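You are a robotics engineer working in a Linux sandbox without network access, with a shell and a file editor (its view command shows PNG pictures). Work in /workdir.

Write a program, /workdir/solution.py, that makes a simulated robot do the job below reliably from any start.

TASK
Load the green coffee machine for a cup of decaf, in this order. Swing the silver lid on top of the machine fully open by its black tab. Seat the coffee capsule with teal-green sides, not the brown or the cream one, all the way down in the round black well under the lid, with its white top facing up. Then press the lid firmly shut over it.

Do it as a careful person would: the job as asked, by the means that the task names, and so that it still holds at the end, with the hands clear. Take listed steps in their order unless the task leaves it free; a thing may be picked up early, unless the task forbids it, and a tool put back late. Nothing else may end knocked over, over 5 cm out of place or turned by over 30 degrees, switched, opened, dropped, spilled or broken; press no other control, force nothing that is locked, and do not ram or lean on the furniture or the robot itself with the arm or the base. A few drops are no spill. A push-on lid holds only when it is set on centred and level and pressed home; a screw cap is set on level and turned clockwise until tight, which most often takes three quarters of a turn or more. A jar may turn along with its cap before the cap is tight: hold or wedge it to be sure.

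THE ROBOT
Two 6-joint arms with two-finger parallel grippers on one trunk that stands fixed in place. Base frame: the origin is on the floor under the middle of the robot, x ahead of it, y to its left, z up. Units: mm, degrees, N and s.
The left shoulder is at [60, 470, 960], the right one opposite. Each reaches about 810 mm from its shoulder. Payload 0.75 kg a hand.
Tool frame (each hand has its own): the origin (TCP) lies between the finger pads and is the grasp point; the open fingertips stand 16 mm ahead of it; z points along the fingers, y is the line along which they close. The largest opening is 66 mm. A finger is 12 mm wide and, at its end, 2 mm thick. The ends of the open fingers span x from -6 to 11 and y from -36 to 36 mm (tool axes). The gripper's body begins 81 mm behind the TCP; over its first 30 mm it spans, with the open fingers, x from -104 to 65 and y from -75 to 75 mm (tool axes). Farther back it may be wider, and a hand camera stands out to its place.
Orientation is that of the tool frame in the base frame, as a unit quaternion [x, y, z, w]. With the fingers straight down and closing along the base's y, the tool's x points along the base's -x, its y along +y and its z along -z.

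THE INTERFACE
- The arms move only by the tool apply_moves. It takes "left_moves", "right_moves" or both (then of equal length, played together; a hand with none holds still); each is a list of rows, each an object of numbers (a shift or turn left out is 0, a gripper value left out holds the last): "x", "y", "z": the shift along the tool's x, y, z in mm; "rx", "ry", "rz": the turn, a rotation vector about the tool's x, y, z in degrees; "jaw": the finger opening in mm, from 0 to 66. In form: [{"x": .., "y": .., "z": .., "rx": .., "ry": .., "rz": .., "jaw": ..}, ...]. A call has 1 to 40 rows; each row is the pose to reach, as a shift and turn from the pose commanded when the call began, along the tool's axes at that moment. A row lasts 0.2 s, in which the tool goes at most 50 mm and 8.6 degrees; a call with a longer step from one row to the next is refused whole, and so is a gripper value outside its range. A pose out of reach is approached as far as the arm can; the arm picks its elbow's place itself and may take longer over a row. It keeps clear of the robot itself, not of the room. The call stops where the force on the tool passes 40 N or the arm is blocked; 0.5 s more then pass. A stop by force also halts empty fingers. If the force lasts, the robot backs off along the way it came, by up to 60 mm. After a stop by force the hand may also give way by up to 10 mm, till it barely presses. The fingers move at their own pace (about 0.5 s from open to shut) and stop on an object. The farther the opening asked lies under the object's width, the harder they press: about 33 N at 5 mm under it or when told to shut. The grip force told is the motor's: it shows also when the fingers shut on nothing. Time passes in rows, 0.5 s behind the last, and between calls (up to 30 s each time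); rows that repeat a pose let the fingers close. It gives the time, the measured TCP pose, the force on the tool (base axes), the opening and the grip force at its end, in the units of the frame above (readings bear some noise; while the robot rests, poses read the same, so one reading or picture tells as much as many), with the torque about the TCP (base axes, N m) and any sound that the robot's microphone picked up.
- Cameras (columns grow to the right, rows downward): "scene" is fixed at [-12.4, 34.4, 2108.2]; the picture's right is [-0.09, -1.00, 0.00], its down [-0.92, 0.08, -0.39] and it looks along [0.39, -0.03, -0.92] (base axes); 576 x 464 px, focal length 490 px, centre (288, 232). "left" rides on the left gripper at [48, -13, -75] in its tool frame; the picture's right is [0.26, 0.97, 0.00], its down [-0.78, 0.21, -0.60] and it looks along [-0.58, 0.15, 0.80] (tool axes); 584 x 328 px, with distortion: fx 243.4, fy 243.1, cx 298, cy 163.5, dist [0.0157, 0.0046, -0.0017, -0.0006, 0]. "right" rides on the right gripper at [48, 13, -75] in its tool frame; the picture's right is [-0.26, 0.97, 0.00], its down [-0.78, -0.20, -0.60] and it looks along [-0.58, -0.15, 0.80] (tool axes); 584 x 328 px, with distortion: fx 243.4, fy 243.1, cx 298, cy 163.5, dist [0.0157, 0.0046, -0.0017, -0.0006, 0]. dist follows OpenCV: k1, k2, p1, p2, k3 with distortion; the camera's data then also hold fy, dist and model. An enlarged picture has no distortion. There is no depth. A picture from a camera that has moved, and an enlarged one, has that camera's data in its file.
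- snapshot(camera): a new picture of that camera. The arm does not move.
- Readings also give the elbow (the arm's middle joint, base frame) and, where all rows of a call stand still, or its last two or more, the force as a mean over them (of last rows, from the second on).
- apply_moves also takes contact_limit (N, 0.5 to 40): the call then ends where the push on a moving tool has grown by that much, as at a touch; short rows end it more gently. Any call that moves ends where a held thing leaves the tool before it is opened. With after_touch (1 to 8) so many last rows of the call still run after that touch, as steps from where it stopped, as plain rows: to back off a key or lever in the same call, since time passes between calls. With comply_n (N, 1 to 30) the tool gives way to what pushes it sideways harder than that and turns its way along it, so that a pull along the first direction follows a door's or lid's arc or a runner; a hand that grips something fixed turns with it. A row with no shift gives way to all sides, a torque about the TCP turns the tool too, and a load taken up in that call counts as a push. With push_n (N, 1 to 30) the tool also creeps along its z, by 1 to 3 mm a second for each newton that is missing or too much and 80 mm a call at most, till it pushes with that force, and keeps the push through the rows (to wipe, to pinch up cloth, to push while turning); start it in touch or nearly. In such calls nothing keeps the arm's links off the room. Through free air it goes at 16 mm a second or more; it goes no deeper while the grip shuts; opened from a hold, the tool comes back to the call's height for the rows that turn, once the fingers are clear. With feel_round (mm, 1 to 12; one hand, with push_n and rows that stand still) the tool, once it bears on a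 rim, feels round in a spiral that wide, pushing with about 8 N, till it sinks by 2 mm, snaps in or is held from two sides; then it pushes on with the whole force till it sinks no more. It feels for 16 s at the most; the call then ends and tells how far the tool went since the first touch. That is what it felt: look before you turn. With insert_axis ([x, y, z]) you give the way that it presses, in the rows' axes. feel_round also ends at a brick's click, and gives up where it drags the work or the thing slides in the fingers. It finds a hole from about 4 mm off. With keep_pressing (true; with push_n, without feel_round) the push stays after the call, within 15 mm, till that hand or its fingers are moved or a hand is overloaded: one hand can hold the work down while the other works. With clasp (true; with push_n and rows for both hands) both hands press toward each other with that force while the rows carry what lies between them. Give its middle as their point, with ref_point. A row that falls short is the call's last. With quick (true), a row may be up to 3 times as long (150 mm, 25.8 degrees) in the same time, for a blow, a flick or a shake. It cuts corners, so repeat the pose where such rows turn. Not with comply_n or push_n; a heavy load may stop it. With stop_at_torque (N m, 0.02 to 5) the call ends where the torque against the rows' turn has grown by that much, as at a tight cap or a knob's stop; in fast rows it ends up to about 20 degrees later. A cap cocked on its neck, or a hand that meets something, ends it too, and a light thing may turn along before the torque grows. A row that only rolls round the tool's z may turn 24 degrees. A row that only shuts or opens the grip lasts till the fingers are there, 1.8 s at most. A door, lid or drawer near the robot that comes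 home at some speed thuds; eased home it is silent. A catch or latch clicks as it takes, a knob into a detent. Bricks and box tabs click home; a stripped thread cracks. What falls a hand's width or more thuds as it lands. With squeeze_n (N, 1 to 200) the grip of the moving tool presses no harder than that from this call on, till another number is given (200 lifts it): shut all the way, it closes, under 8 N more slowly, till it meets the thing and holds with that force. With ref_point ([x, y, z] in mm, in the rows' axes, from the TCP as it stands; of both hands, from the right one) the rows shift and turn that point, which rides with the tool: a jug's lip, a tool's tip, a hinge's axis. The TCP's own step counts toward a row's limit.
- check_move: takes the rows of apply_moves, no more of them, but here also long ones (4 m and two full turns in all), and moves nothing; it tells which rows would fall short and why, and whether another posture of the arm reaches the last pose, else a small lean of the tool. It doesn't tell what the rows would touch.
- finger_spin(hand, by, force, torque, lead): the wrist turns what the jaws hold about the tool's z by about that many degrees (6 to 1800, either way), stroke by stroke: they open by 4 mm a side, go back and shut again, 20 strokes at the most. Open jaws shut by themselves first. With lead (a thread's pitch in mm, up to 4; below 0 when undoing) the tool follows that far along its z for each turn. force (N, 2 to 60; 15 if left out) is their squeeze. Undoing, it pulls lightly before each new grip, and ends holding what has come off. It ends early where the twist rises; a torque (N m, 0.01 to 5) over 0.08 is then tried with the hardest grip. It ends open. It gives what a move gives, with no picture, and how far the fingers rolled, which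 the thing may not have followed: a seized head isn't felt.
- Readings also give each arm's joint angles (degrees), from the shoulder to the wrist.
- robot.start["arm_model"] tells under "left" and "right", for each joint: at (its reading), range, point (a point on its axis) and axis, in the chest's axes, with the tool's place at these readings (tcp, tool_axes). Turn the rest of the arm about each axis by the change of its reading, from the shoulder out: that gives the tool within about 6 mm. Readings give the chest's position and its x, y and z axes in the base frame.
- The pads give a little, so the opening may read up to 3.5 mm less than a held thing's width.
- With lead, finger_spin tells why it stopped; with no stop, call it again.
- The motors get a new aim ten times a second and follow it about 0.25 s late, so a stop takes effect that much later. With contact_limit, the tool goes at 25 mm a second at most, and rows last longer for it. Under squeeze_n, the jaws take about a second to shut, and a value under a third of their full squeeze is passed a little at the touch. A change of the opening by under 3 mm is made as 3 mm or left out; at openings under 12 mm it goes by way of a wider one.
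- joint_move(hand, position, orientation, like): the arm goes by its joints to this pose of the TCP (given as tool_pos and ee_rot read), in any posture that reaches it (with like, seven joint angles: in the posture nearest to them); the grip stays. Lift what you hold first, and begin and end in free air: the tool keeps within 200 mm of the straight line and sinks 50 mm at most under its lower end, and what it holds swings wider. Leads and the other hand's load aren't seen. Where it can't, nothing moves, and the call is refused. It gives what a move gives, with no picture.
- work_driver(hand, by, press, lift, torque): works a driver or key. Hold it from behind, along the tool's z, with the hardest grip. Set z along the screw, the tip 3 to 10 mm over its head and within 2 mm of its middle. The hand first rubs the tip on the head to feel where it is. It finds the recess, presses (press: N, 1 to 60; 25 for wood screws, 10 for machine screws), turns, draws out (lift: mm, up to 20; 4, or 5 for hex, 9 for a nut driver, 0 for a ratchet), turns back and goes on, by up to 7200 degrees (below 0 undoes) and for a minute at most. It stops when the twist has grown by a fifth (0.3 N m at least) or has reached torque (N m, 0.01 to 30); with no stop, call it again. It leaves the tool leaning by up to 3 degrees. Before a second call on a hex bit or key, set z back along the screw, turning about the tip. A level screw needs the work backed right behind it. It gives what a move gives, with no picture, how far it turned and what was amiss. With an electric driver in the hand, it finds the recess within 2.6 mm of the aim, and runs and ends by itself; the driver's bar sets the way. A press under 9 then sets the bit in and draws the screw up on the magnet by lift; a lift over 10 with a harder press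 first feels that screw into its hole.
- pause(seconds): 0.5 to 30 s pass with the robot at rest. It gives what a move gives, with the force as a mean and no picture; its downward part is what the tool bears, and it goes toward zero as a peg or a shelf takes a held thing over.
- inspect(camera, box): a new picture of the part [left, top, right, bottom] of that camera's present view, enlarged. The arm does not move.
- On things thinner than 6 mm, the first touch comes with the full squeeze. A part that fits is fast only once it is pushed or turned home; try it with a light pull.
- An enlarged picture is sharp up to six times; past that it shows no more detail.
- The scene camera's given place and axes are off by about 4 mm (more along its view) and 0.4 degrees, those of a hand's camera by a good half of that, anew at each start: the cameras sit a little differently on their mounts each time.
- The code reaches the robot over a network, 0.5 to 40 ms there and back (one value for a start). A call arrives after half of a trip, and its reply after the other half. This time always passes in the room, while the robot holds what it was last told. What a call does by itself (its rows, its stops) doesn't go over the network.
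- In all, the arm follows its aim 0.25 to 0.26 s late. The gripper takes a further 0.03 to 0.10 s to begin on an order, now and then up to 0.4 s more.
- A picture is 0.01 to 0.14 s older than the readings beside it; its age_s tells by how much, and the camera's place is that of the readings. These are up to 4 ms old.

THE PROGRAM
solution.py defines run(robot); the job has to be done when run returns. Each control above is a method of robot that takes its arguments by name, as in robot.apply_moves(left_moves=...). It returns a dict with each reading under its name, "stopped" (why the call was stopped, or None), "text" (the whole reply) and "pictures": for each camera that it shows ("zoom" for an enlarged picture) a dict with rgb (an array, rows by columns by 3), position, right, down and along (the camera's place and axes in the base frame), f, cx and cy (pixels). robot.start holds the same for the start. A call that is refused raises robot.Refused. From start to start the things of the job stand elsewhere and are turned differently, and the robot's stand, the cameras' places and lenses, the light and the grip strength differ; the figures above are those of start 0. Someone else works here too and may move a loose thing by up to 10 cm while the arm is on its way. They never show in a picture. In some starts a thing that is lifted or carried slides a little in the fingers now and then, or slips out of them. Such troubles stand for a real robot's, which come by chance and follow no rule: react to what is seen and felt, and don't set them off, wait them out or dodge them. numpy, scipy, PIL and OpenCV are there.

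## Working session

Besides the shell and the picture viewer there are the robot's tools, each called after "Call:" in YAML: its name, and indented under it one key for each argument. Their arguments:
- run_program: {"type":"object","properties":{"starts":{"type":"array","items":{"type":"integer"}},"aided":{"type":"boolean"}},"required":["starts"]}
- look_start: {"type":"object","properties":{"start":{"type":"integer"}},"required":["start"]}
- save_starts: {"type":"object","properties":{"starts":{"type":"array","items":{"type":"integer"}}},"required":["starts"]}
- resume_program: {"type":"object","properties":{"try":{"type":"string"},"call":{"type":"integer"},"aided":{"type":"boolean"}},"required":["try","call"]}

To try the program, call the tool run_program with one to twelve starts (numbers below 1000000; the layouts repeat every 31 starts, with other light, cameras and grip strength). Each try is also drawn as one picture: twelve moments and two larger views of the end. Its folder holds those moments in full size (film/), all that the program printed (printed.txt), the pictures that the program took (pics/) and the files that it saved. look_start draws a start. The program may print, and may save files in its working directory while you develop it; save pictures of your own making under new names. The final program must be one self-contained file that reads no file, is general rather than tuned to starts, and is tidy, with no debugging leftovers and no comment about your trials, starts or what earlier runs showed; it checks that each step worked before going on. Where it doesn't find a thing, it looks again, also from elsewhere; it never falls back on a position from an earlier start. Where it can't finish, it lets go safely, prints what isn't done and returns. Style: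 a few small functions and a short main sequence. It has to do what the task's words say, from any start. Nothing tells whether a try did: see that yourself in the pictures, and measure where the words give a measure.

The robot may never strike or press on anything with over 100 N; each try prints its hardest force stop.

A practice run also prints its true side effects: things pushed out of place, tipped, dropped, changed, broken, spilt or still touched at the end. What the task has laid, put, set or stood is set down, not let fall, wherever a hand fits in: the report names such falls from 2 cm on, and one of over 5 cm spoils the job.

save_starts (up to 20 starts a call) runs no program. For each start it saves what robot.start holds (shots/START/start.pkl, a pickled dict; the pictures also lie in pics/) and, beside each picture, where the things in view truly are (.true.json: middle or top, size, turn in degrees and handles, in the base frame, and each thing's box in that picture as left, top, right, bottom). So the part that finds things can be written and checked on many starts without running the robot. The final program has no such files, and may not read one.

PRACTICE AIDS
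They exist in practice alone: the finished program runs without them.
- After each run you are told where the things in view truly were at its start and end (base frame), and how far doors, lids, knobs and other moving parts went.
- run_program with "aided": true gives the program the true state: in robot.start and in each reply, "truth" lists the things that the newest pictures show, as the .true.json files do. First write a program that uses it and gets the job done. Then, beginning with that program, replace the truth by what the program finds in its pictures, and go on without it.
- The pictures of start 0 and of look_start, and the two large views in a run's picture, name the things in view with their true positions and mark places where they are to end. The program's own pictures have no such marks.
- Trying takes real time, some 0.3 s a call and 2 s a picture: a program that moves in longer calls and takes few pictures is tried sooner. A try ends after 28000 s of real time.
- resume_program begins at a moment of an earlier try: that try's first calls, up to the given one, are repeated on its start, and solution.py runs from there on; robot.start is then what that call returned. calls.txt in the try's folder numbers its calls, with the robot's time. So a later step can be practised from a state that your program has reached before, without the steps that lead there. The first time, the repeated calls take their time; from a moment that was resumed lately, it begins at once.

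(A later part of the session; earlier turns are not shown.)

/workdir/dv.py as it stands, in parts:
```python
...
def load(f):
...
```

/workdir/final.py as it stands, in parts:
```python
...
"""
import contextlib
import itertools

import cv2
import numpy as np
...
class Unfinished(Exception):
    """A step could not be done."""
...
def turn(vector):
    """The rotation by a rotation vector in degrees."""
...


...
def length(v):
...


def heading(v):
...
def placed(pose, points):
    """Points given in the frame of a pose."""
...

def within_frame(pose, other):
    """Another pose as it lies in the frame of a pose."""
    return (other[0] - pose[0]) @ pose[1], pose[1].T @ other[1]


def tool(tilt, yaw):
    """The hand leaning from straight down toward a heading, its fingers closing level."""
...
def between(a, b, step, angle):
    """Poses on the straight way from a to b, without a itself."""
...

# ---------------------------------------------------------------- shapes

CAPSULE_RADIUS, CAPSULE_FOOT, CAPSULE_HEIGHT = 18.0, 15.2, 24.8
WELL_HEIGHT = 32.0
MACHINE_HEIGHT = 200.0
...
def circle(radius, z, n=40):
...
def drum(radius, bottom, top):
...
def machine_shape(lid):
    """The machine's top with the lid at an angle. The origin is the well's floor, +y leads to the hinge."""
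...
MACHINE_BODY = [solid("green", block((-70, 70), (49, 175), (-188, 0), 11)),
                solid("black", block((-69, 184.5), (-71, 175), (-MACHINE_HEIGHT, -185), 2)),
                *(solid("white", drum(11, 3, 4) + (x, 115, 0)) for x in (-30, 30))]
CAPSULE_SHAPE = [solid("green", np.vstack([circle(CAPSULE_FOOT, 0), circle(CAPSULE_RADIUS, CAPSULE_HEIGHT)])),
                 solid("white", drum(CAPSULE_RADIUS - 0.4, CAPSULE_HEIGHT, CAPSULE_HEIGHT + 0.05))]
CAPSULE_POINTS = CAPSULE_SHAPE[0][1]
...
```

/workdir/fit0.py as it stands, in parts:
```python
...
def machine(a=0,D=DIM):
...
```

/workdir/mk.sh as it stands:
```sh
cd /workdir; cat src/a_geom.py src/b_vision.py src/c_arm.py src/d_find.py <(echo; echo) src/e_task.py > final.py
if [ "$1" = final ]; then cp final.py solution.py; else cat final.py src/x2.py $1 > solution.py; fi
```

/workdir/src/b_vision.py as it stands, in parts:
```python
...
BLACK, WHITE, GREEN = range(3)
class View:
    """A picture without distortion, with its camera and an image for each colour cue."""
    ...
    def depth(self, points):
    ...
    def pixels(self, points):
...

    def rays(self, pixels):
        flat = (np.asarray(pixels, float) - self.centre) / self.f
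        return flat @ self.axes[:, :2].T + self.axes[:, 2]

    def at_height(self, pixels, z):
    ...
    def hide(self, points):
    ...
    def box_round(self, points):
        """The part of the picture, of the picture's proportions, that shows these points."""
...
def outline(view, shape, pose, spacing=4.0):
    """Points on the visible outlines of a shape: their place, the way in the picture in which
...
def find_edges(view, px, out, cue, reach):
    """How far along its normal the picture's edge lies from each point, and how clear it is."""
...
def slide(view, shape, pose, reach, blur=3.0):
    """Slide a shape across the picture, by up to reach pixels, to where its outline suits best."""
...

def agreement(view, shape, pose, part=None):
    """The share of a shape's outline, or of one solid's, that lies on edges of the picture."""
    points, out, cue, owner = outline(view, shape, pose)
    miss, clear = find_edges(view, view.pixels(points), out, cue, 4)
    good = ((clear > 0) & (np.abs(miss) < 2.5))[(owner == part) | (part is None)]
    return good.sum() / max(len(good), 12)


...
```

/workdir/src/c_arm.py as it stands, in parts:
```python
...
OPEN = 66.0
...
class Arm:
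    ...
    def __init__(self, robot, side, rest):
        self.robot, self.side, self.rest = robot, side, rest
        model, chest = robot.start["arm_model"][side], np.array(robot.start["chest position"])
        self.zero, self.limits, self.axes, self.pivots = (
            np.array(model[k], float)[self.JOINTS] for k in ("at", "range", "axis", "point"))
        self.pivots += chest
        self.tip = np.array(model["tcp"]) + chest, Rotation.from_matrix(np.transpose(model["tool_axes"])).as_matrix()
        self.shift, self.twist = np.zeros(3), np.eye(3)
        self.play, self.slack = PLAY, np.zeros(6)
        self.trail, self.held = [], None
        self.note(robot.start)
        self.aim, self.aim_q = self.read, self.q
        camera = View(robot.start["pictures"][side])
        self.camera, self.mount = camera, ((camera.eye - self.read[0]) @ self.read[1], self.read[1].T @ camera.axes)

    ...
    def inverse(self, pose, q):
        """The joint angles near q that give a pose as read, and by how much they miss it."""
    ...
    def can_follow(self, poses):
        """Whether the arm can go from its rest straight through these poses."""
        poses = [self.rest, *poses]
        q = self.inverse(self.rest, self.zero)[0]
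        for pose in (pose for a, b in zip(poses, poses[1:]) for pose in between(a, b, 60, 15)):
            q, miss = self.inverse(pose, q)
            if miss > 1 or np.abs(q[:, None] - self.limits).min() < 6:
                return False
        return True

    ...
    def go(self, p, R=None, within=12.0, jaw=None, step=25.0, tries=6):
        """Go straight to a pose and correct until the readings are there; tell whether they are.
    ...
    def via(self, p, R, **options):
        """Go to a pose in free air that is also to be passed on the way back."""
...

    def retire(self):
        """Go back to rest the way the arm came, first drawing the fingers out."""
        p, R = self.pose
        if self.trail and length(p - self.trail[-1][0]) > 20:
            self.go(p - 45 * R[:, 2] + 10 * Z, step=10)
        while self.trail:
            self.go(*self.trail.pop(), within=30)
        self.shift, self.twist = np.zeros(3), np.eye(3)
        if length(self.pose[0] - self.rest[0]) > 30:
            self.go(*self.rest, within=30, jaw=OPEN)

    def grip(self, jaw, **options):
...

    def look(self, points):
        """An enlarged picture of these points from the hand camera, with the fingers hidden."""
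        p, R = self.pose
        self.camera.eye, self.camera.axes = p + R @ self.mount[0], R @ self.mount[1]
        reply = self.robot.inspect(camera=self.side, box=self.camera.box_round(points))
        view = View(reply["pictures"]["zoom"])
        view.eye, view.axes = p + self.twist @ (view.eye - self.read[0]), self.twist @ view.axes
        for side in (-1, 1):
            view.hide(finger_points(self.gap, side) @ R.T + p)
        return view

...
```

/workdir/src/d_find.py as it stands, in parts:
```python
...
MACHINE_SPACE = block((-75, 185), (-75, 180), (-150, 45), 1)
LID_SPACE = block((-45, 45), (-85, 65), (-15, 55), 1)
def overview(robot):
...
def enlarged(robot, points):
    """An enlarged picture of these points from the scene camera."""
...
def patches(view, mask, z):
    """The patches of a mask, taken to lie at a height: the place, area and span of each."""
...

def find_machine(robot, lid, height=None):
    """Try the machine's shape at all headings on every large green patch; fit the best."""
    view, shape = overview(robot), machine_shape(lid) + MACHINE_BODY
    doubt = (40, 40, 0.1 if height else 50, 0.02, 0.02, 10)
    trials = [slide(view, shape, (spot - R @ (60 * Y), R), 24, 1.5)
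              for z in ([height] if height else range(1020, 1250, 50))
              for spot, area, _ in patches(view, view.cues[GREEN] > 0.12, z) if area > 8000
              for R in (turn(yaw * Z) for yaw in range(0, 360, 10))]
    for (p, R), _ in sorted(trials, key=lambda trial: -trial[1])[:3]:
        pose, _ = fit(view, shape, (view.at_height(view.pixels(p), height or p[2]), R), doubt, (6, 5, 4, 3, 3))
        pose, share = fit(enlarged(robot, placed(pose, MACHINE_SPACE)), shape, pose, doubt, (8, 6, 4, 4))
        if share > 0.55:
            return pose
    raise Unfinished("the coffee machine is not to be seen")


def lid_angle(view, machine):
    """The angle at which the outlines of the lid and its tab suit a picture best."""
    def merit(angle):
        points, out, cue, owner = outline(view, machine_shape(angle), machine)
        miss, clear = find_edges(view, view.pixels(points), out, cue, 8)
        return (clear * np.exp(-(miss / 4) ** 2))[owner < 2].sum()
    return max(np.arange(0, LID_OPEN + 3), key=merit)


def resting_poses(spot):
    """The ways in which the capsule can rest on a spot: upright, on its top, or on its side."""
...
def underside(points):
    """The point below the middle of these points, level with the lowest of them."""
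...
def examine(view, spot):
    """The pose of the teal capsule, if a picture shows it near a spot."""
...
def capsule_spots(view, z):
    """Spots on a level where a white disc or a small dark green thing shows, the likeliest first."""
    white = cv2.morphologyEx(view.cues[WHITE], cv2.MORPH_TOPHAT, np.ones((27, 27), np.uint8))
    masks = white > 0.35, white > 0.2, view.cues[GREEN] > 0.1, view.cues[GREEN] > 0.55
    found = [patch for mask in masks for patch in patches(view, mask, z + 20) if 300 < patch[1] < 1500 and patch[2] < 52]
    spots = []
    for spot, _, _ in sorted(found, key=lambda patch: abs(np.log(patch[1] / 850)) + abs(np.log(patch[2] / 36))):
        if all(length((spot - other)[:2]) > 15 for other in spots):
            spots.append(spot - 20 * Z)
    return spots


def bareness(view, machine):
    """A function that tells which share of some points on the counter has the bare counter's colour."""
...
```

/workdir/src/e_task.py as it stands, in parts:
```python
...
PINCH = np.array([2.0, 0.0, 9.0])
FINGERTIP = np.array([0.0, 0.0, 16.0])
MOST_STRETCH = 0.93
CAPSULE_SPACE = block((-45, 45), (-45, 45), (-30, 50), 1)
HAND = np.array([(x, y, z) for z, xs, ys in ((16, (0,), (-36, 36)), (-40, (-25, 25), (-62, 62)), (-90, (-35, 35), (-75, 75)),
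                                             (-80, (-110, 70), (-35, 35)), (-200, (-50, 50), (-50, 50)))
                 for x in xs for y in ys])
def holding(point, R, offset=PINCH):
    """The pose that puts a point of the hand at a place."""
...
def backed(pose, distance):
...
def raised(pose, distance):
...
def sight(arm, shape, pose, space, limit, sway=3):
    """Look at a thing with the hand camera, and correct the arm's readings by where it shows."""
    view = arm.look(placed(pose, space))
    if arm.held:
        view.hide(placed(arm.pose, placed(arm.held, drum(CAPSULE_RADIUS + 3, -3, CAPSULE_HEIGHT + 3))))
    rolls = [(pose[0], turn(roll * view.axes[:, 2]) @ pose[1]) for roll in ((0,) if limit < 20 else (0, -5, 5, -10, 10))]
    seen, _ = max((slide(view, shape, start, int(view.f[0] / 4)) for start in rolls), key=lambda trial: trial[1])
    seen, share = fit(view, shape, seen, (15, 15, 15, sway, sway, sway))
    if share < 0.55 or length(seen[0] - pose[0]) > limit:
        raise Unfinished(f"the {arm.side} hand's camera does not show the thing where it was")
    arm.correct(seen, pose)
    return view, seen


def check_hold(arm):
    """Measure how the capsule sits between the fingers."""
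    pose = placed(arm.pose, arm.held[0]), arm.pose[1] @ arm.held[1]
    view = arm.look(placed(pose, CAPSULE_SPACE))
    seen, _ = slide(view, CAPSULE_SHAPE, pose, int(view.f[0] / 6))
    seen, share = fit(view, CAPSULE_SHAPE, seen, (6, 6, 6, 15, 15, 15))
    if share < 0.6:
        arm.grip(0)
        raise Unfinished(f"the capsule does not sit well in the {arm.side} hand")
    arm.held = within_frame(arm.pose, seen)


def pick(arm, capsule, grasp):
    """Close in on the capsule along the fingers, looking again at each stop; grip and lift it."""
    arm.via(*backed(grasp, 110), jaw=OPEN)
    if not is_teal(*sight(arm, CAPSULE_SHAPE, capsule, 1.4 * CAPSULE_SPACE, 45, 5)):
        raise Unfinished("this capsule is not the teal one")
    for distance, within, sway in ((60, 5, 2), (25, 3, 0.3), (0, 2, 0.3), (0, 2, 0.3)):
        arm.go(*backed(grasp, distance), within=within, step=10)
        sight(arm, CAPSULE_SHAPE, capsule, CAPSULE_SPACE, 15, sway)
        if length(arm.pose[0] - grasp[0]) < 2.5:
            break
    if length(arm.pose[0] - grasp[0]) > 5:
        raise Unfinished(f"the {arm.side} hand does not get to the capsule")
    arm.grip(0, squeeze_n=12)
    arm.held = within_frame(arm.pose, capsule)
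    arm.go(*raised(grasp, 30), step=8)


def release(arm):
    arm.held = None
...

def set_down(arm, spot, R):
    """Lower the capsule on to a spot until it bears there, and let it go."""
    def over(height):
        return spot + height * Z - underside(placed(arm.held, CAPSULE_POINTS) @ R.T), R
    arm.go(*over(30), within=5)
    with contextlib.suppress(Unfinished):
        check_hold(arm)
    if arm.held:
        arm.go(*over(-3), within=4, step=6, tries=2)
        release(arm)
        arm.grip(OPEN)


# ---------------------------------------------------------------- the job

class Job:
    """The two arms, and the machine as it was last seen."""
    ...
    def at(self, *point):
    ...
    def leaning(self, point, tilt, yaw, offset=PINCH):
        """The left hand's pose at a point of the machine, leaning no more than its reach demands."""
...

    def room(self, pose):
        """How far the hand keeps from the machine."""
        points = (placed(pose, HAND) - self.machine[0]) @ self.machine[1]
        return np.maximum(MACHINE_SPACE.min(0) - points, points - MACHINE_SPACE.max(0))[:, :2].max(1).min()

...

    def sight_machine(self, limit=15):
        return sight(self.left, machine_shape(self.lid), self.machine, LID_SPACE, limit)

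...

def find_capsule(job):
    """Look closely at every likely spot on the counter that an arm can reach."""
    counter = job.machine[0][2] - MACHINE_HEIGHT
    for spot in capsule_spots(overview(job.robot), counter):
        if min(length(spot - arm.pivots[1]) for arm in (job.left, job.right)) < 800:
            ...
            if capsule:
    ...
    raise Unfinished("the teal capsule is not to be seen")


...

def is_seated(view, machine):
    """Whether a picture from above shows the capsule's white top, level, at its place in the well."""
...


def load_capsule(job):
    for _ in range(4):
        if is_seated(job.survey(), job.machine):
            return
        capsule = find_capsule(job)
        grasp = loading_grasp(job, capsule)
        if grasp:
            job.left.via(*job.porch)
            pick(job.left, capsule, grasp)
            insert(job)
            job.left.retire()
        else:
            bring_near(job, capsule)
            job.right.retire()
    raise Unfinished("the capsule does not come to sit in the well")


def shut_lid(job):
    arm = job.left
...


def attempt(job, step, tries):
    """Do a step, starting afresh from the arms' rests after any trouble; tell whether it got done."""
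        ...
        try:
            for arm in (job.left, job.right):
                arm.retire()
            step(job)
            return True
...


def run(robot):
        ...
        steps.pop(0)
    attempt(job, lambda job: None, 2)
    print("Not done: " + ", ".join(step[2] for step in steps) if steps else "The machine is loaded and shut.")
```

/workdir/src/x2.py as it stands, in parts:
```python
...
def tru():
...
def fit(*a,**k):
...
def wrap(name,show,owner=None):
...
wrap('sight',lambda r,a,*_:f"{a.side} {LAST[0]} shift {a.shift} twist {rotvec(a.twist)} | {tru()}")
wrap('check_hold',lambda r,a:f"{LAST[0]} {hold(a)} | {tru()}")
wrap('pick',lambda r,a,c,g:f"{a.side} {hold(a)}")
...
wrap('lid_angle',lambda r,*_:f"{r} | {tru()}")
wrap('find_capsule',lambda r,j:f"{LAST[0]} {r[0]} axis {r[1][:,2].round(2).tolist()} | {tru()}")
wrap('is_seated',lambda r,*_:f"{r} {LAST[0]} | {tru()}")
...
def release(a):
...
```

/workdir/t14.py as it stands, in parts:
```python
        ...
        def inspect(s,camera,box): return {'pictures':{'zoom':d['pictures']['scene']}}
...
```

```bash
cd /workdir && cp -r src src_v14 && python3 - <<'E'
import re
def sub(f,a,b):
    s=open(f).read(); assert s.count(a)==1,(f,a,s.count(a)); open(f,'w').write(s.replace(a,b))
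A,C,D,T=[f'src/{n}.py' for n in('a_geom','c_arm','d_find','e_task')]
sub(A,'import contextlib\nimport itertools\n','import contextlib\nimport functools\nimport itertools\n')
sub(A,'''def within_frame(''','''def composed(pose, other):
    """Another pose, given in the frame of a pose."""
    return placed(pose, other[0]), pose[1] @ other[1]


def within_frame(''')
sub(A,'''

# ---------------------------------------------------------------- shapes''','''

def route(poses):
    """Poses along the straight legs from each of these to the next."""
    return [pose for a, b in zip(poses, poses[1:]) for pose in between(a, b, 40, 15)]


# ---------------------------------------------------------------- shapes''')
sub(C,'''        poses = [self.rest, *poses]
        q = self.inverse(self.rest, self.zero)[0]
        for pose in (pose for a, b in zip(poses, poses[1:]) for pose in between(a, b, 60, 15)):
''','''        q = self.inverse(self.rest, self.zero)[0]
        for pose in route([self.rest, *poses]):
''')
sub(C,'self.trail, self.held = [], None\n','self.trail, self.held, self.source = [], None, None\n')
sub(C,'''    def retire(self):
        """Go back to rest the way the arm came, first drawing the fingers out."""
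        p, R = self.pose
        if self.trail and length(p - self.trail[-1][0]) > 20:
            self.go(p - 45 * R[:, 2] + 10 * Z, step=10)
        while self.trail:
            self.go(*self.trail.pop(), within=30)
        self.shift''','''    def back_out(self):
        """Go back the way the arm came, first drawing the fingers out."""
        p, R = self.pose
        if self.trail and length(p - self.trail[-1][0]) > 20:
            self.go(p - 45 * R[:, 2] + 10 * Z, step=10)
        while self.trail:
            self.go(*self.trail.pop(), within=30)

    def retire(self):
        self.back_out()
        self.shift''')
sub(C,'''    def look(self, points):
        """An enlarged picture of these points from the hand camera, with the fingers hidden."""''','''    def look(self, points=None):
        """A picture from the hand camera, enlarged to these points, with the fingers hidden."""''')
sub(C,'''        reply = self.robot.inspect(camera=self.side, box=self.camera.box_round(points))
        view = View(reply["pictures"]["zoom"])
''','''        box = [0, 0, *self.camera.size.tolist()] if points is None else self.camera.box_round(points)
        view = View(self.robot.inspect(camera=self.side, box=box)["pictures"]["zoom"])
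''')
s=open(D).read()
i,j=s.index('def find_machine'),s.index('def lid_angle')
s=s[:i]+'''def find_machine(robot, wide, lid, height=None):
    """Try the machine's shape at all headings on every large green patch of a wide picture;
    give the pose that fits the scene camera's picture, if any does."""
    view, shape = overview(robot), machine_shape(lid) + MACHINE_BODY
    doubt = (40, 40, 0.1 if height else 50, 0.02, 0.02, 10)
    trials = [slide(view, shape, (spot - R @ (60 * Y), R), 32, 1.5)
              for z in ([height] if height else range(1020, 1250, 50))
              for spot, area, _ in patches(wide, wide.cues[GREEN] > 0.12, z) if area > 8000 and view.shows(spot)
              for R in (turn(yaw * Z) for yaw in range(0, 360, 10))]
    for (p, R), _ in sorted(trials, key=lambda trial: -trial[1])[:3]:
        pose, _ = fit(view, shape, (view.at_height(view.pixels(p), height or p[2]), R), doubt, (6, 5, 4, 3, 3))
        near = enlarged(robot, placed(pose, MACHINE_SPACE))
        pose, _ = fit(near, shape, pose, doubt, (8, 6, 4, 4))
        if agreement(near, machine_shape(lid_angle(near, pose)) + MACHINE_BODY, pose) > 0.55:
            return pose


'''+s[j:]
s=s.replace('300 < patch[1] < 1500 and patch[2] < 52]','300 < patch[1] < 2200 and patch[2] < 70]')
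open(D,'w').write(s)
sub('src/b_vision.py','''    def rays(self''','''    def shows(self, point):
        return self.depth(point) > 0 and (np.abs(self.pixels(point) - self.size / 2) < self.size / 2).all()

    def rays(self''')
sub('src/b_vision.py','''def agreement(view, shape, pose, part=None):
    """The share of a shape's outline, or of one solid's, that lies on edges of the picture."""
    points, out, cue, owner = outline(view, shape, pose)
    miss, clear = find_edges(view, view.pixels(points), out, cue, 4)
    good = ((clear > 0) & (np.abs(miss) < 2.5))[(owner == part) | (part is None)]
''','''def agreement(view, shape, pose):
    """The share of a shape's outline that lies on edges of the picture."""
    points, out, cue, _ = outline(view, shape, pose)
    miss, clear = find_edges(view, view.pixels(points), out, cue, 4)
    good = (clear > 0) & (np.abs(miss) < 2.5)
''')

s=open(T).read()
def swap(s,start,end,new):
    i=s.index(start); j=s.index(end,i); return s[:i]+new+s[j:]
s=s.replace("view.hide(placed(arm.pose, placed(arm.held, drum(CAPSULE_RADIUS + 3, -3, CAPSULE_HEIGHT + 3))))","view.hide(placed(composed(arm.pose, arm.held), drum(CAPSULE_RADIUS + 3, -3, CAPSULE_HEIGHT + 3)))")
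s=swap(s,'def check_hold','def pick','''def check_hold(arm, cover=None):
    """Measure how the capsule sits between the fingers: it may have slid or swivelled."""
    view, fits = arm.look(placed(composed(arm.pose, arm.held), CAPSULE_SPACE)), []
    if cover is not None:
        view.hide(cover)
    for R in (turn(angle * Y) for angle in (0, -25, 25, -50, 50)):
        start = composed(arm.pose, composed(holding(PINCH, R), arm.held))
        start, _ = slide(view, CAPSULE_SHAPE, start, int(view.f[0] / 6))
        fits.append(fit(view, CAPSULE_SHAPE, start, (6, 6, 6, 15, 15, 15)))
        if fits[-1][1] > 0.85:
            break
    seen, share = max(fits, key=lambda trial: trial[1])
    if share < 0.6:
        arm.grip(0)
        raise Unfinished(f"the capsule does not sit well in the {arm.side} hand")
    arm.held = within_frame(arm.pose, seen)


''')
s=s.replace('''    arm.held = within_frame(arm.pose, capsule)
    arm.go(*raised(grasp, 30), step=8)
''','''    arm.held = within_frame(arm.pose, capsule)
    arm.source = capsule, grasp, list(arm.trail), (arm.shift, arm.twist)
    arm.go(*raised(grasp, 30), step=8)
    arm.trail.pop()
''')
s=swap(s,'def set_down','# ---------------------------------------------------------------- the job','''def set_down(arm, place, R):
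    """Lower the capsule until it bears on the counter where it is to rest, and let it go."""
    def over(height):
        spot = underside(placed(place, CAPSULE_POINTS))
        return spot + height * Z - underside(placed(arm.held, CAPSULE_POINTS) @ R.T), R
    arm.go(*over(30), within=5)
    with contextlib.suppress(Unfinished):
        check_hold(arm)
    if arm.held:
        arm.go(*over(-3), within=4, step=6, tries=2)
        release(arm)
        arm.grip(OPEN)


def put_back(arm):
    """Set the held capsule down where it was taken from."""
    capsule, grasp, trail, correction = arm.source
    arm.back_out()
    arm.shift, arm.twist = correction
    arm.go(*raised(grasp, 45))
    arm.trail = list(trail)
    set_down(arm, capsule, grasp[1])


''')
s=swap(s,'    def room(self','    def sight_machine','''    def way_in(self, arm):
        """The poses that an arm passes between its rest and the counter."""
        return [self.porch] if arm is self.left else []

    def is_clear(self, poses):
        """Whether the hand keeps clear of the machine on its way through these poses."""
        points = (np.vstack([placed(pose, HAND) for pose in route(poses)]) - self.machine[0]) @ self.machine[1]
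        return np.maximum(MACHINE_SPACE.min(0) - points, points - MACHINE_SPACE.max(0))[:, :2].max(1).min() > 12

    def rest(self):
        for arm in (self.left, self.right):
            if arm.held:
                put_back(arm)
            arm.retire()

    def search(self, find, name):
        """Look for a thing with the scene camera, then with the hand cameras from place to place.
        find takes a wide picture and the means to enlarge a part of it."""
        found = find(overview(self.robot), functools.partial(enlarged, self.robot))
        for arm, point, yaw in ((self.right, (250, -400, 1200), 20), (self.right, (230, -260, 1200), 50),
                                (self.left, (250, 330, 1280), -50)):
            if not found:
                arm.go(np.array(point, float), tool(5, yaw))
                found = find(arm.look(), arm.look)
                arm.retire()
        if not found:
            raise Unfinished(f"{name} is not to be seen")
        return found

    def survey(self):
        """Find the machine and the angle of its lid; give the picture of the lid."""
        height = self.machine and self.machine[0][2]
        self.machine = self.search(lambda wide, _: find_machine(self.robot, wide, self.lid, height), "the coffee machine")
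        view = enlarged(self.robot, placed(self.machine, LID_SPACE))
        self.lid = lid_angle(view, self.machine)
        return view

''')
s=swap(s,'def find_capsule','def is_seated','''def find_capsule(job, wide, enlarge):
    """Look closely at every likely spot on the counter that an arm can reach."""
    counter = job.machine[0][2] - MACHINE_HEIGHT
    for spot in capsule_spots(wide, counter):
        if min(length(spot - arm.pivots[1]) for arm in (job.left, job.right)) < 800:
            capsule = examine(enlarge(placed((spot, np.eye(3)), CAPSULE_SPACE)), spot)
            if capsule:
                return raised(capsule, counter - placed(capsule, CAPSULE_POINTS)[:, 2].min())


def grasps(job, arm, capsule, tilt, height=18):
    """The easiest ways to grip the capsule across its axis with the hand at a tilt, by the
    angle that the fingers then make with that axis."""
    axis = capsule[1][:, 2]
    point = placed(capsule, (height if axis[2] > -0.7 else CAPSULE_HEIGHT - height) * Z)
    radial, options, found = heading(point - arm.pivots[1]), [], {}
    for yaw in radial + np.arange(-170, 180, 10) if abs(axis[2]) > 0.7 else heading(axis) + np.array([0, 180]):
        grasp = holding(point, tool(tilt, yaw))
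        stretch = max(arm.stretch(pose) for pose in (grasp, backed(grasp, 110)))
        angle = (tilt + 90 * round(np.arctan2(axis @ turn(yaw * Z)[:, 0], axis[2]) * 2 / np.pi)) % 360
        if stretch < MOST_STRETCH:
            options.append((abs(yaw - radial) / 200 + max(stretch, 0.8), angle, grasp))
    for _, angle, grasp in sorted(options, key=lambda option: option[0]):
        way = [*job.way_in(arm), backed(grasp, 110), grasp, raised(grasp, 30), *job.way_in(arm)]
        if angle not in found and job.is_clear(way) and arm.can_follow(way):
            found[angle] = grasp
    return found


def loading_grasp(job, capsule):
    """A way for the left hand to take the capsule that also serves at the well, if there is one."""
    return grasps(job, job.left, capsule, LOADING_TILT, 21).get(LOADING_TILT)


def carry_way(arm, take, put):
    """The way from one grasp to another, by a pose in which the wrist is not rolled."""
    middle = (take[0] + put[0]) / 2
    tilt = np.degrees(np.arccos(-(take[1][2, 2] + put[1][2, 2]) / 2))
    return [raised(pose, 45) for pose in (take, (middle, tool(tilt, heading(middle - arm.pivots[1]))), put)]


def plan_move(job, capsule):
    """The first of the fewest moves that stand the capsule on a bare spot from which it can be
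    loaded: the arm, its grasps before and after, and the capsule's new pose. A move that ends
    at another tilt than it began with tips the capsule over."""
    bare = bareness(overview(job.robot), job.machine)
    spots = [job.at(x, y, -MACHINE_HEIGHT) for y in (-175, -200, -150, -280, -360) for x in (-105, -125, -85)]
    places = [pose for spot in spots if bare(spot + np.vstack([circle(20, 0), circle(45, 0)])) > 0.9
              for pose in resting_poses(spot)] + [capsule]

    @functools.cache
    def holds(k):
        return {(arm, angle): grasp for arm in (job.right, job.left) for tilt in (33, 45, 50, 9, -40)
                for angle, grasp in grasps(job, arm, places[k], tilt).items()}
    others = range(len(places) - 1)
    goals = [k for k in others if places[k][1][2, 2] > 0.7 and loading_grasp(job, places[k])]
    for _ in range(3):
        for k, ((arm, angle), take) in itertools.product(goals, holds(-1).items()):
            put = holds(k).get((arm, angle))
            if put:
                way = carry_way(arm, take, put)
                if job.is_clear(way) and arm.can_follow([*job.way_in(arm), *way]):
                    return arm, take, put, places[k]
        useful = {hold for k in goals for hold in holds(k)}
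        goals = [k for k in others if useful & holds(k).keys()]
    raise Unfinished("the capsule is out of reach")


def fetch(job, arm, capsule, grasp):
    for pose in job.way_in(arm):
        arm.via(*pose)
    pick(arm, capsule, grasp)


def bring_near(job, capsule):
    arm, take, put, place = plan_move(job, capsule)
    fetch(job, arm, capsule, take)
    for pose in carry_way(arm, take, put):
        arm.go(*pose)
    arm.trail.append(raised(backed(put, 60), 40))
    set_down(arm, place, put[1])


def over_well(job, x, height):
    """The pose that holds the capsule's foot over a point, as upright as the arm's reach allows."""
    foot, axes = job.left.held
    R = job.leaning((0, 0, 60), np.clip(np.degrees(np.arctan2(-axes[0, 2], -axes[2, 2])), 45, 70), 2)[1]
    if (R @ axes)[2, 2] < 0.9:
        raise Unfinished("the capsule hangs askew in the hand")
    lowest = (CAPSULE_POINTS @ (R @ axes).T)[:, 2].min()
    return holding(job.at(x, 0, height - lowest), R, foot)


def insert(job):
    """Carry the held capsule over the well and lower it until the fingers near the rim.
    Let go only if it then shows upright and partly in the well."""
    arm = job.left
    arm.go(*job.porch)
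    arm.shift, arm.twist = job.correction
    check_hold(arm)
    arm.via(*over_well(job, -110, 45))
    for x in (-75, -50):
        arm.go(*over_well(job, x, 40), within=4)
        job.sight_machine(25)
    arm.go(*over_well(job, -5, 44), within=4)
    check_hold(arm)
    above, R = over_well(job, 0, WELL_HEIGHT + 6)
    low = np.array([*above[:2], holding(job.at(0, 0, WELL_HEIGHT + 6), R)[0][2]])
    arm.go(above, R, within=2)
    try:
        if arm.go(low, R, within=9, step=4, tries=1):
            arm.go(low, R, within=2.5, step=4, tries=2)
            check_hold(arm, placed(job.machine, drum(30, 0, WELL_HEIGHT + 2)))
            foot, axes = within_frame(job.machine, composed(arm.pose, arm.held))
            if foot[2] < WELL_HEIGHT - 5 and axes[2, 2] > 0.88:
                release(arm)
    finally:
        arm.go(above + 5 * Z, R, step=8)
    if arm.held:
        raise Unfinished("the capsule does not go into the well")


''')
s=swap(s,'def load_capsule','def shut_lid','''def load_capsule(job):
    for _ in range(6):
        if is_seated(job.survey(), job.machine):
            return
        capsule = job.search(functools.partial(find_capsule, job), "the teal capsule")
        grasp = loading_grasp(job, capsule)
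        if grasp:
            fetch(job, job.left, capsule, grasp)
            insert(job)
        else:
            bring_near(job, capsule)
        job.rest()
    raise Unfinished("the capsule does not come to sit in the well")


''')
s=s.replace('''            for arm in (job.left, job.right):
                arm.retire()
            step(job)''','''            job.rest()
            step(job)''')
s=s.replace("attempt(job, lambda job: None, 2)","attempt(job, Job.rest, 2)")
s=s.replace("MOST_STRETCH = 0.93\n","MOST_STRETCH = 0.93\nLOADING_TILT = 54\n")
open(T,'w').write(s)
s=open('src/x2.py').read()
s=s.replace('''wrap('check_hold',lambda r,a:''','''wrap('check_hold',lambda r,a,*_:''')
s=s.replace('''wrap('find_capsule',lambda r,j:f"{LAST[0]} {r[0]} axis {r[1][:,2].round(2).tolist()} | {tru()}")''','''wrap('find_capsule',lambda r,*_:f"{LAST[0]} {r and r[0]} axis {r and r[1][:,2].round(2).tolist()} | {tru()}")
wrap('plan_move',lambda r,*_:f"{r[0].side} take z {r[1][1][:,2].round(2).tolist()} x {r[1][1][:,0].round(2).tolist()} put z {r[2][1][:,2].round(2).tolist()} x {r[2][1][:,0].round(2).tolist()} at {r[3][0]} axis {r[3][1][:,2].round(2).tolist()}")
wrap('insert',lambda r,*_:'ok'); wrap('put_back',lambda r,*_:tru())''')
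open('src/x2.py','w').write(s)
E
cat > t18.py <<'E'
exec(open('dv.py').read())
import time
def mk(s):
    d=pickle.load(open(f'shots/{s}/start.pkl','rb')); T={x['name']:x for x in json.load(open(f'shots/{s}/pics/000_scene.true.json'))['things']}
    class Rb:
        start=d
        def snapshot(s,camera): return d
    j=Job(Rb()); j.machine=(np.array(T['coffee machine capsule well']['top']),np.eye(3)); return j,T
def lean(R): return f"({np.degrees(np.arctan2(-R[2,0],-R[2,2])):.0f},{heading(R[:,1])-90:.0f})"
if __name__=='__main__':
  for s in range(31):
    j,T=mk(s); c=np.array(T['decaf coffee capsule']['centre'])-12.4*Z; t0=time.time()
    cap=(c,np.eye(3))
    if loading_grasp(j,cap): print(s,j.machine[0],c,'direct'); continue
    try:
        arm,take,put,place=plan_move(j,cap); print(s,j.machine[0],c,arm.side,lean(take[1]),lean(put[1]),place[0]-j.machine[0],lean(loading_grasp(j,place)[1]),round(time.time()-t0,1))
    except Unfinished as e: print(s,c,e)
E
python3 t18.py
```

```text
0 [ 440.  105. 1136.] [ 354.  -266.   935.6] right (33,35) (33,55) [-105. -175. -200.] (54,-43) 0.8
1 [ 490.  105. 1136.] [ 336.  -245.   935.6] right (33,39) (33,51) [-105. -175. -200.] (54,-39) 0.6
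2 [ 490.  105. 1136.] [ 367.  -278.   935.6] right (33,32) (33,51) [-105. -175. -200.] (54,-39) 0.6
3 [ 440.   55. 1136.] [ 340.  -372.   935.6] right (33,19) (33,52) [-105. -175. -200.] (54,-45) 0.6
4 [ 440.   55. 1136.] [ 299.  -308.   935.6] right (33,34) (33,52) [-105. -175. -200.] (54,-45) 0.6
5 [ 440.   55. 1136.] [ 302.  -275.   935.6] right (33,39) (33,52) [-105. -175. -200.] (54,-45) 0.6
6 [ 440.   55. 1136.] [ 391.  -305.   935.6] right (33,27) (33,52) [-105. -175. -200.] (54,-45) 0.5
7 [ 440.   55. 1136.] [ 334.  -370.   935.6] right (33,20) (33,52) [-105. -175. -200.] (54,-45) 0.6
8 [ 490.   55. 1136.] [ 380.  -367.   935.6] right (33,18) (33,47) [-105. -175. -200.] (54,-41) 0.5
9 [ 440.   55. 1136.] [ 447.  -319.   935.6] right (33,21) (33,52) [-105. -175. -200.] (54,-45) 0.5
10 [ 440.   55. 1136.] [ 441.  -330.   935.6] right (33,20) (33,52) [-105. -175. -200.] (54,-45) 0.5
11 [ 440.  105. 1136.] [ 332.  -320.   935.6] right (33,29) (33,55) [-105. -175. -200.] (54,-43) 0.7
12 [ 440.   55. 1136.] [ 407.  -356.   935.6] right (33,18) (33,52) [-105. -175. -200.] (54,-45) 0.5
13 [ 490.  105. 1136.] [ 549.  -294.   935.6] right (33,20) (33,51) [-105. -175. -200.] (54,-39) 0.6
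14 [ 440.   55. 1136.] [ 354.  -392.   935.6] right (33,15) (33,52) [-105. -175. -200.] (54,-45) 0.6
15 [ 440.   55. 1136.] [ 348.  -409.   935.6] right (33,12) (33,52) [-105. -175. -200.] (54,-45) 0.6
16 [ 440.   55. 1136.] [ 287.  -282.   935.6] right (33,40) (33,52) [-105. -175. -200.] (54,-45) 0.6
17 [ 590.  205. 1136.] [ 482.  -130.   935.6] right (45,39) (45,50) [-105. -175. -200.] (54,-46) 0.6
18 [ 440.   55. 1136.] [ 345.  -290.   935.6] right (33,32) (33,52) [-105. -175. -200.] (54,-45) 0.6
19 [ 490.  105. 1136.] [ 373.  -291.   935.6] right (33,30) (33,51) [-105. -175. -200.] (54,-39) 0.7
20 [ 440.  105. 1136.] [ 402.  -228.   935.6] right (33,35) (33,55) [-105. -175. -200.] (54,-43) 0.7
21 [ 590.  205. 1136.] [ 495.  -244.   935.6] right (45,27) (45,50) [-105. -175. -200.] (54,-46) 0.6
22 [ 440.   55. 1136.] [ 504.  -280.   935.6] right (33,23) (33,52) [-105. -175. -200.] (54,-45) 0.5
23 [ 590.  205. 1136.] [ 524.  -234.   935.6] right (45,27) (45,50) [-105. -175. -200.] (54,-46) 0.6
24 [ 440.   55. 1136.] [ 354.  -334.   935.6] right (33,25) (33,52) [-105. -175. -200.] (54,-45) 0.6
25 [ 440.   55. 1136.] [ 384.  -318.   935.6] right (33,25) (33,52) [-105. -175. -200.] (54,-45) 0.5
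26 [ 440.   55. 1136.] [ 345.  -309.   935.6] right (33,29) (33,52) [-105. -175. -200.] (54,-45) 0.5
27 [ 490.  205. 1136.] [ 437.  -156.   935.6] right (33,40) (33,57) [-105. -175. -200.] (54,-44) 0.7
28 [ 440.  105. 1136.] [ 444.  -243.   935.6] right (33,31) (33,55) [-105. -175. -200.] (54,-43) 0.7
29 [ 440.   55. 1136.] [ 442.  -322.   935.6] right (33,21) (33,52) [-105. -175. -200.] (54,-45) 0.5
30 [ 440.   55. 1136.] [ 372.  -290.   935.6] right (33,30) (33,52) [-105. -175. -200.] (54,-45) 0.5
```

```bash
cd /workdir && cat > t19.py <<'E'
exec(open('t18.py').read().split("if __name__")[0])
from multiprocessing import Pool
def case(a):
    s,rel,k=a
    j,T=mk(s); cap=list(resting_poses(j.at(*rel,-200)))[k]; out=''; t0=time.time()
    for n in range(5):
        if loading_grasp(j,cap): return str(n),time.time()-t0
        try: arm,take,put,cap=plan_move(j,cap)
        except Unfinished: return 'x',time.time()-t0
    return 'L',time.time()-t0
if __name__=='__main__':
  with Pool() as P:
    for s in (3,1,21):
        for rel in ((-105,-175),(-80,-350),(-150,-100),(-140,-30),(-140,60),(0,-150),(60,-280)):
            r=P.map(case,[(s,rel,k) for k in range(14)]); print(s,rel,r[0][0],r[1][0],''.join(x[0] for x in r[2:]),round(max(x[1] for x in r)),flush=True)
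E
nproc; OMP_NUM_THREADS=1 OPENBLAS_NUM_THREADS=1 timeout 570 python3 t19.py
```

```text
2
3 (-105, -175) 0 2 222221111112 19
3 (-80, -350) 1 2 222111111111 17
3 (-150, -100) 0 2 222222111112 19
3 (-140, -30) 0 2 222x22111xxx 19
3 (-140, 60) 0 2 x22x22211xxx 18
3 (0, -150) 1 2 x2222xx111xx 19
```

```bash
cd /workdir && bash mk.sh && python3 -c "import ast;ast.parse(open('solution.py').read())"
```

```text
(no output)
```

Call:
run_program:
  starts: [22,8,7,9,10,11]
  aided: true

```text
start 22: the program ran to its end; ended at 217 s after 198 calls; force stops 0; side effects: none; picture: runs/015_start22/film.png
truly, at the start (base frame, mm): coffee machine lid middle [440.0, 51.0, 1173.0], turned to -0.0 degrees (shut 0.0, open 100.0); decaf coffee capsule middle [504.0, -280.0, 948.0], turned 5.0 degrees; coffee machine capsule well top [440.0, 55.0, 1136.0], turned 0.0 degrees; coffee machine plug middle [340.0, 323.0, 1026.0], turned 0.0 degrees; coffee machine cord middle [356.0, 277.0, 951.0]; coffee machine small cup key middle [410.0, 170.0, 1138.0], slid to -0.0 (shut 0.0, open 2.0); coffee machine large cup key middle [470.0, 170.0, 1138.0], slid to -0.0 (shut 0.0, open 2.0); coffee machine middle [497.0, 105.0, 1052.0], turned 0.0 degrees; stirring spoon middle [480.0, -160.0, 940.0], turned -165.0 degrees; coffee machine tank middle [568.0, 170.0, 1034.0], turned 0.0 degrees; milk frother plug middle [680.0, 323.0, 1026.0], turned 0.0 degrees
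truly, at the end (base frame, mm): coffee machine lid middle [440.0, 51.0, 1173.0], turned to -0.0 degrees (shut 0.0, open 100.0); coffee machine capsule well top [440.0, 55.0, 1136.0], turned 0.0 degrees; coffee machine plug middle [340.0, 323.0, 1026.0], turned 0.0 degrees; coffee machine small cup key middle [410.0, 170.0, 1138.0], slid to -0.0 (shut 0.0, open 2.0); coffee machine large cup key middle [470.0, 170.0, 1138.0], slid to -0.0 (shut 0.0, open 2.0); coffee machine cord middle [356.0, 277.0, 951.0]; coffee machine middle [497.0, 105.0, 1052.0], turned 0.0 degrees; coffee machine tank middle [568.0, 170.0, 1034.0], turned 0.0 degrees
truly, parts that move: coffee machine lid turns from 0 (shut) to 100 (open) degrees: -0 at the start, -0 to 100 on the way, -0 at the end; coffee machine small cup key slides from 0 (shut) to 2 (open) mm: -0 at the start, -0 to -0 on the way, -0 at the end; coffee machine large cup key slides from 0 (shut) to 2 (open) mm: -0 at the start, -0 to -0 on the way, -0 at the end; milk frother start key slides from 0 (shut) to 2 (open) mm: -0 at the start, -0 to -0 on the way, -0 at the end
load_capsule: the capsule does not go into the well
The machine is loaded and shut.

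start 8: the program ran to its end; ended at 180 s after 157 calls; force stops 0; side effects: none; picture: runs/015_start8/film.png
truly, at the start (base frame, mm): coffee machine lid middle [490.0, 51.0, 1173.0], turned to -0.0 degrees (shut 0.0, open 100.0); decaf coffee capsule middle [380.0, -367.0, 948.0], turned -143.0 degrees; coffee machine capsule well top [490.0, 55.0, 1136.0], turned 0.0 degrees; coffee machine plug middle [390.0, 323.0, 1026.0], turned 0.0 degrees; coffee machine cord middle [406.0, 277.0, 951.0]; coffee machine small cup key middle [460.0, 170.0, 1138.0], slid to -0.0 (shut 0.0, open 2.0); coffee machine large cup key middle [520.0, 170.0, 1138.0], slid to -0.0 (shut 0.0, open 2.0); coffee machine middle [547.0, 105.0, 1052.0], turned 0.0 degrees; stirring spoon middle [530.0, -160.0, 940.0], turned -165.0 degrees
truly, at the end (base frame, mm): coffee machine lid middle [487.0, 52.0, 1173.0], turned to -0.0 degrees (shut 0.0, open 100.0); decaf coffee capsule middle [489.0, 59.0, 1148.0], turned -59.0 degrees; coffee machine capsule well top [487.0, 56.0, 1136.0], turned -1.0 degrees; coffee machine plug middle [390.0, 323.0, 1026.0], turned 0.0 degrees; coffee machine small cup key middle [459.0, 171.0, 1138.0], slid to -0.0 (shut 0.0, open 2.0); coffee machine cord middle [406.0, 277.0, 951.0]; coffee machine large cup key middle [519.0, 170.0, 1138.0], slid to -0.0 (shut 0.0, open 2.0); coffee machine middle [546.0, 105.0, 1052.0], turned -1.0 degrees
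truly, parts that move: coffee machine lid turns from 0 (shut) to 100 (open) degrees: -0 at the start, -0 to 100 on the way, -0 at the end; coffee machine small cup key slides from 0 (shut) to 2 (open) mm: -0 at the start, -0 to -0 on the way, -0 at the end; coffee machine large cup key slides from 0 (shut) to 2 (open) mm: -0 at the start, -0 to -0 on the way, -0 at the end; milk frother start key slides from 0 (shut) to 2 (open) mm: -0 at the start, -0 to -0 on the way, -0 at the end
load_capsule: the right hand's camera does not show the thing where it was
The machine is loaded and shut.

start 7: the program ran to its end; ended at 163 s after 144 calls; force stops 0; side effects: none; picture: runs/015_start7/film.png
truly, at the start (base frame, mm): coffee machine lid middle [440.0, 51.0, 1173.0], turned to -0.0 degrees (shut 0.0, open 100.0); decaf coffee capsule middle [334.0, -370.0, 948.0], turned 71.0 degrees; coffee machine capsule well top [440.0, 55.0, 1136.0], turned 0.0 degrees; coffee machine plug middle [340.0, 323.0, 1026.0], turned 0.0 degrees; coffee machine cord middle [356.0, 277.0, 951.0]; coffee machine small cup key middle [410.0, 170.0, 1138.0], slid to -0.0 (shut 0.0, open 2.0); coffee machine large cup key middle [470.0, 170.0, 1138.0], slid to -0.0 (shut 0.0, open 2.0); coffee machine middle [497.0, 105.0, 1052.0], turned 0.0 degrees; stirring spoon middle [480.0, -160.0, 940.0], turned -165.0 degrees; coffee machine tank middle [568.0, 170.0, 1034.0], turned 0.0 degrees; milk frother plug middle [680.0, 323.0, 1026.0], turned 0.0 degrees; wrapped shortbread middle [570.0, -180.0, 943.0], turned -150.0 degrees
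truly, at the end (base frame, mm): coffee machine lid middle [440.0, 51.0, 1173.0], turned to -0.0 degrees (shut 0.0, open 100.0); decaf coffee capsule middle [437.0, 52.0, 1148.0], turned 160.0 degrees; coffee machine capsule well top [440.0, 55.0, 1136.0], turned 0.0 degrees; coffee machine plug middle [340.0, 323.0, 1026.0], turned 0.0 degrees; coffee machine small cup key middle [410.0, 170.0, 1138.0], slid to -0.0 (shut 0.0, open 2.0); coffee machine large cup key middle [470.0, 170.0, 1138.0], slid to -0.0 (shut 0.0, open 2.0); coffee machine cord middle [356.0, 277.0, 951.0]; coffee machine middle [497.0, 105.0, 1052.0], turned 0.0 degrees; coffee machine tank middle [568.0, 170.0, 1034.0], turned 0.0 degrees
truly, parts that move: coffee machine lid turns from 0 (shut) to 100 (open) degrees: -0 at the start, -0 to 100 on the way, -0 at the end; coffee machine small cup key slides from 0 (shut) to 2 (open) mm: -0 at the start, -0 to -0 on the way, -0 at the end; coffee machine large cup key slides from 0 (shut) to 2 (open) mm: -0 at the start, -0 to -0 on the way, -0 at the end
The machine is loaded and shut.

start 9: the program ran to its end; ended at 172 s after 147 calls; force stops 0; side effects: none; picture: runs/015_start9/film.png
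truly, at the start (base frame, mm): coffee machine lid middle [440.0, 51.0, 1173.0], turned to -0.0 degrees (shut 0.0, open 100.0); decaf coffee capsule middle [447.0, -319.0, 948.0], turned -145.0 degrees; coffee machine capsule well top [440.0, 55.0, 1136.0], turned 0.0 degrees; coffee machine plug middle [340.0, 323.0, 1026.0], turned 0.0 degrees; coffee machine cord middle [356.0, 277.0, 951.0]; coffee machine small cup key middle [410.0, 170.0, 1138.0], slid to -0.0 (shut 0.0, open 2.0); coffee machine large cup key middle [470.0, 170.0, 1138.0], slid to -0.0 (shut 0.0, open 2.0); coffee machine middle [497.0, 105.0, 1052.0], turned 0.0 degrees; stirring spoon middle [480.0, -160.0, 940.0], turned -165.0 degrees; coffee machine tank middle [568.0, 170.0, 1034.0], turned 0.0 degrees; milk frother plug middle [680.0, 323.0, 1026.0], turned 0.0 degrees
truly, at the end (base frame, mm): coffee machine lid middle [440.0, 51.0, 1173.0], turned to -0.0 degrees (shut 0.0, open 100.0); decaf coffee capsule middle [442.0, 55.0, 1148.0], turned -67.0 degrees; coffee machine capsule well top [440.0, 55.0, 1136.0], turned 0.0 degrees; coffee machine plug middle [340.0, 323.0, 1026.0], turned 0.0 degrees; coffee machine small cup key middle [410.0, 170.0, 1138.0], slid to -0.0 (shut 0.0, open 2.0); coffee machine large cup key middle [470.0, 170.0, 1138.0], slid to -0.0 (shut 0.0, open 2.0); coffee machine cord middle [356.0, 276.0, 951.0]; coffee machine middle [498.0, 105.0, 1052.0], turned 0.0 degrees; coffee machine tank middle [568.0, 170.0, 1034.0], turned 0.0 degrees
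truly, parts that move: coffee machine lid turns from 0 (shut) to 100 (open) degrees: -0 at the start, -0 to 100 on the way, -0 at the end; coffee machine small cup key slides from 0 (shut) to 2 (open) mm: -0 at the start, -0 to -0 on the way, -0 at the end; coffee machine large cup key slides from 0 (shut) to 2 (open) mm: -0 at the start, -0 to -0 on the way, -0 at the end; milk frother start key slides from 0 (shut) to 2 (open) mm: -0 at the start, -0 to -0 on the way, -0 at the end
The machine is loaded and shut.

start 10: the program ran to its end; ended at 170 s after 148 calls; force stops 2, the hardest at 40 N; side effects: none; picture: runs/015_start10/film.png
truly, at the start (base frame, mm): coffee machine lid middle [440.0, 51.0, 1173.0], turned to -0.0 degrees (shut 0.0, open 100.0); decaf coffee capsule middle [441.0, -330.0, 948.0], turned 43.0 degrees; coffee machine capsule well top [440.0, 55.0, 1136.0], turned 0.0 degrees; coffee machine plug middle [340.0, 323.0, 1026.0], turned 0.0 degrees; coffee machine cord middle [356.0, 277.0, 951.0]; coffee machine small cup key middle [410.0, 170.0, 1138.0], slid to -0.0 (shut 0.0, open 2.0); coffee machine large cup key middle [470.0, 170.0, 1138.0], slid to -0.0 (shut 0.0, open 2.0); coffee machine middle [497.0, 105.0, 1052.0], turned 0.0 degrees; stirring spoon middle [480.0, -160.0, 940.0], turned -165.0 degrees; coffee machine tank middle [568.0, 170.0, 1034.0], turned 0.0 degrees; milk frother plug middle [680.0, 323.0, 1026.0], turned 0.0 degrees
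truly, at the end (base frame, mm): coffee machine lid middle [440.0, 52.0, 1173.0], turned to -0.0 degrees (shut 0.0, open 100.0); decaf coffee capsule middle [440.0, 53.0, 1148.0], turned 130.0 degrees; coffee machine capsule well top [440.0, 55.0, 1136.0], turned 0.0 degrees; coffee machine plug middle [340.0, 323.0, 1026.0], turned 0.0 degrees; coffee machine small cup key middle [410.0, 170.0, 1138.0], slid to -0.0 (shut 0.0, open 2.0); coffee machine large cup key middle [470.0, 170.0, 1138.0], slid to -0.0 (shut 0.0, open 2.0); coffee machine cord middle [356.0, 277.0, 951.0]; coffee machine middle [498.0, 105.0, 1052.0], turned 0.0 degrees; coffee machine tank middle [568.0, 170.0, 1034.0], turned 0.0 degrees
truly, parts that move: coffee machine lid turns from 0 (shut) to 100 (open) degrees: -0 at the start, -0 to 99.7 on the way, -0 at the end; coffee machine small cup key slides from 0 (shut) to 2 (open) mm: -0 at the start, -0 to -0 on the way, -0 at the end; coffee machine large cup key slides from 0 (shut) to 2 (open) mm: -0 at the start, -0 to -0 on the way, -0 at the end; milk frother start key slides from 0 (shut) to 2 (open) mm: -0 at the start, -0 to -0 on the way, -0 at the end
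The machine is loaded and shut.

start 11: the program ran to its end; ended at 164 s after 146 calls; force stops 0; side effects: none; picture: runs/015_start11/film.png
truly, at the start (base frame, mm): coffee machine lid middle [440.0, 101.0, 1173.0], turned to -0.0 degrees (shut 0.0, open 100.0); decaf coffee capsule middle [332.0, -320.0, 948.0], turned -161.0 degrees; coffee machine capsule well top [440.0, 105.0, 1136.0], turned 0.0 degrees; coffee machine plug middle [340.0, 373.0, 1026.0], turned 0.0 degrees; coffee machine cord middle [356.0, 327.0, 951.0]; coffee machine small cup key middle [410.0, 220.0, 1138.0], slid to -0.0 (shut 0.0, open 2.0); coffee machine large cup key middle [470.0, 220.0, 1138.0], slid to -0.0 (shut 0.0, open 2.0); coffee machine middle [497.0, 155.0, 1052.0], turned 0.0 degrees; coffee machine tank middle [568.0, 220.0, 1034.0], turned 0.0 degrees; milk frother plug middle [680.0, 373.0, 1026.0], turned 0.0 degrees
truly, at the end (base frame, mm): coffee machine lid middle [440.0, 101.0, 1173.0], turned to -0.0 degrees (shut 0.0, open 100.0); coffee machine capsule well top [440.0, 105.0, 1136.0], turned 0.0 degrees; coffee machine plug middle [340.0, 373.0, 1026.0], turned 0.0 degrees; coffee machine small cup key middle [410.0, 220.0, 1138.0], slid to -0.0 (shut 0.0, open 2.0); coffee machine large cup key middle [470.0, 220.0, 1138.0], slid to -0.0 (shut 0.0, open 2.0); coffee machine cord middle [356.0, 327.0, 951.0]; coffee machine middle [497.0, 155.0, 1052.0], turned 0.0 degrees; coffee machine tank middle [568.0, 220.0, 1034.0], turned 0.0 degrees
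truly, parts that move: coffee machine lid turns from 0 (shut) to 100 (open) degrees: -0 at the start, -0 to 100 on the way, -0 at the end; coffee machine small cup key slides from 0 (shut) to 2 (open) mm: -0 at the start, -0 to -0 on the way, -0 at the end; coffee machine large cup key slides from 0 (shut) to 2 (open) mm: -0 at the start, -0 to -0 on the way, -0 at the end; milk frother start key slides from 0 (shut) to 2 (open) mm: -0 at the start, -0 to -0 on the way, -0 at the end
The machine is loaded and shut.
```

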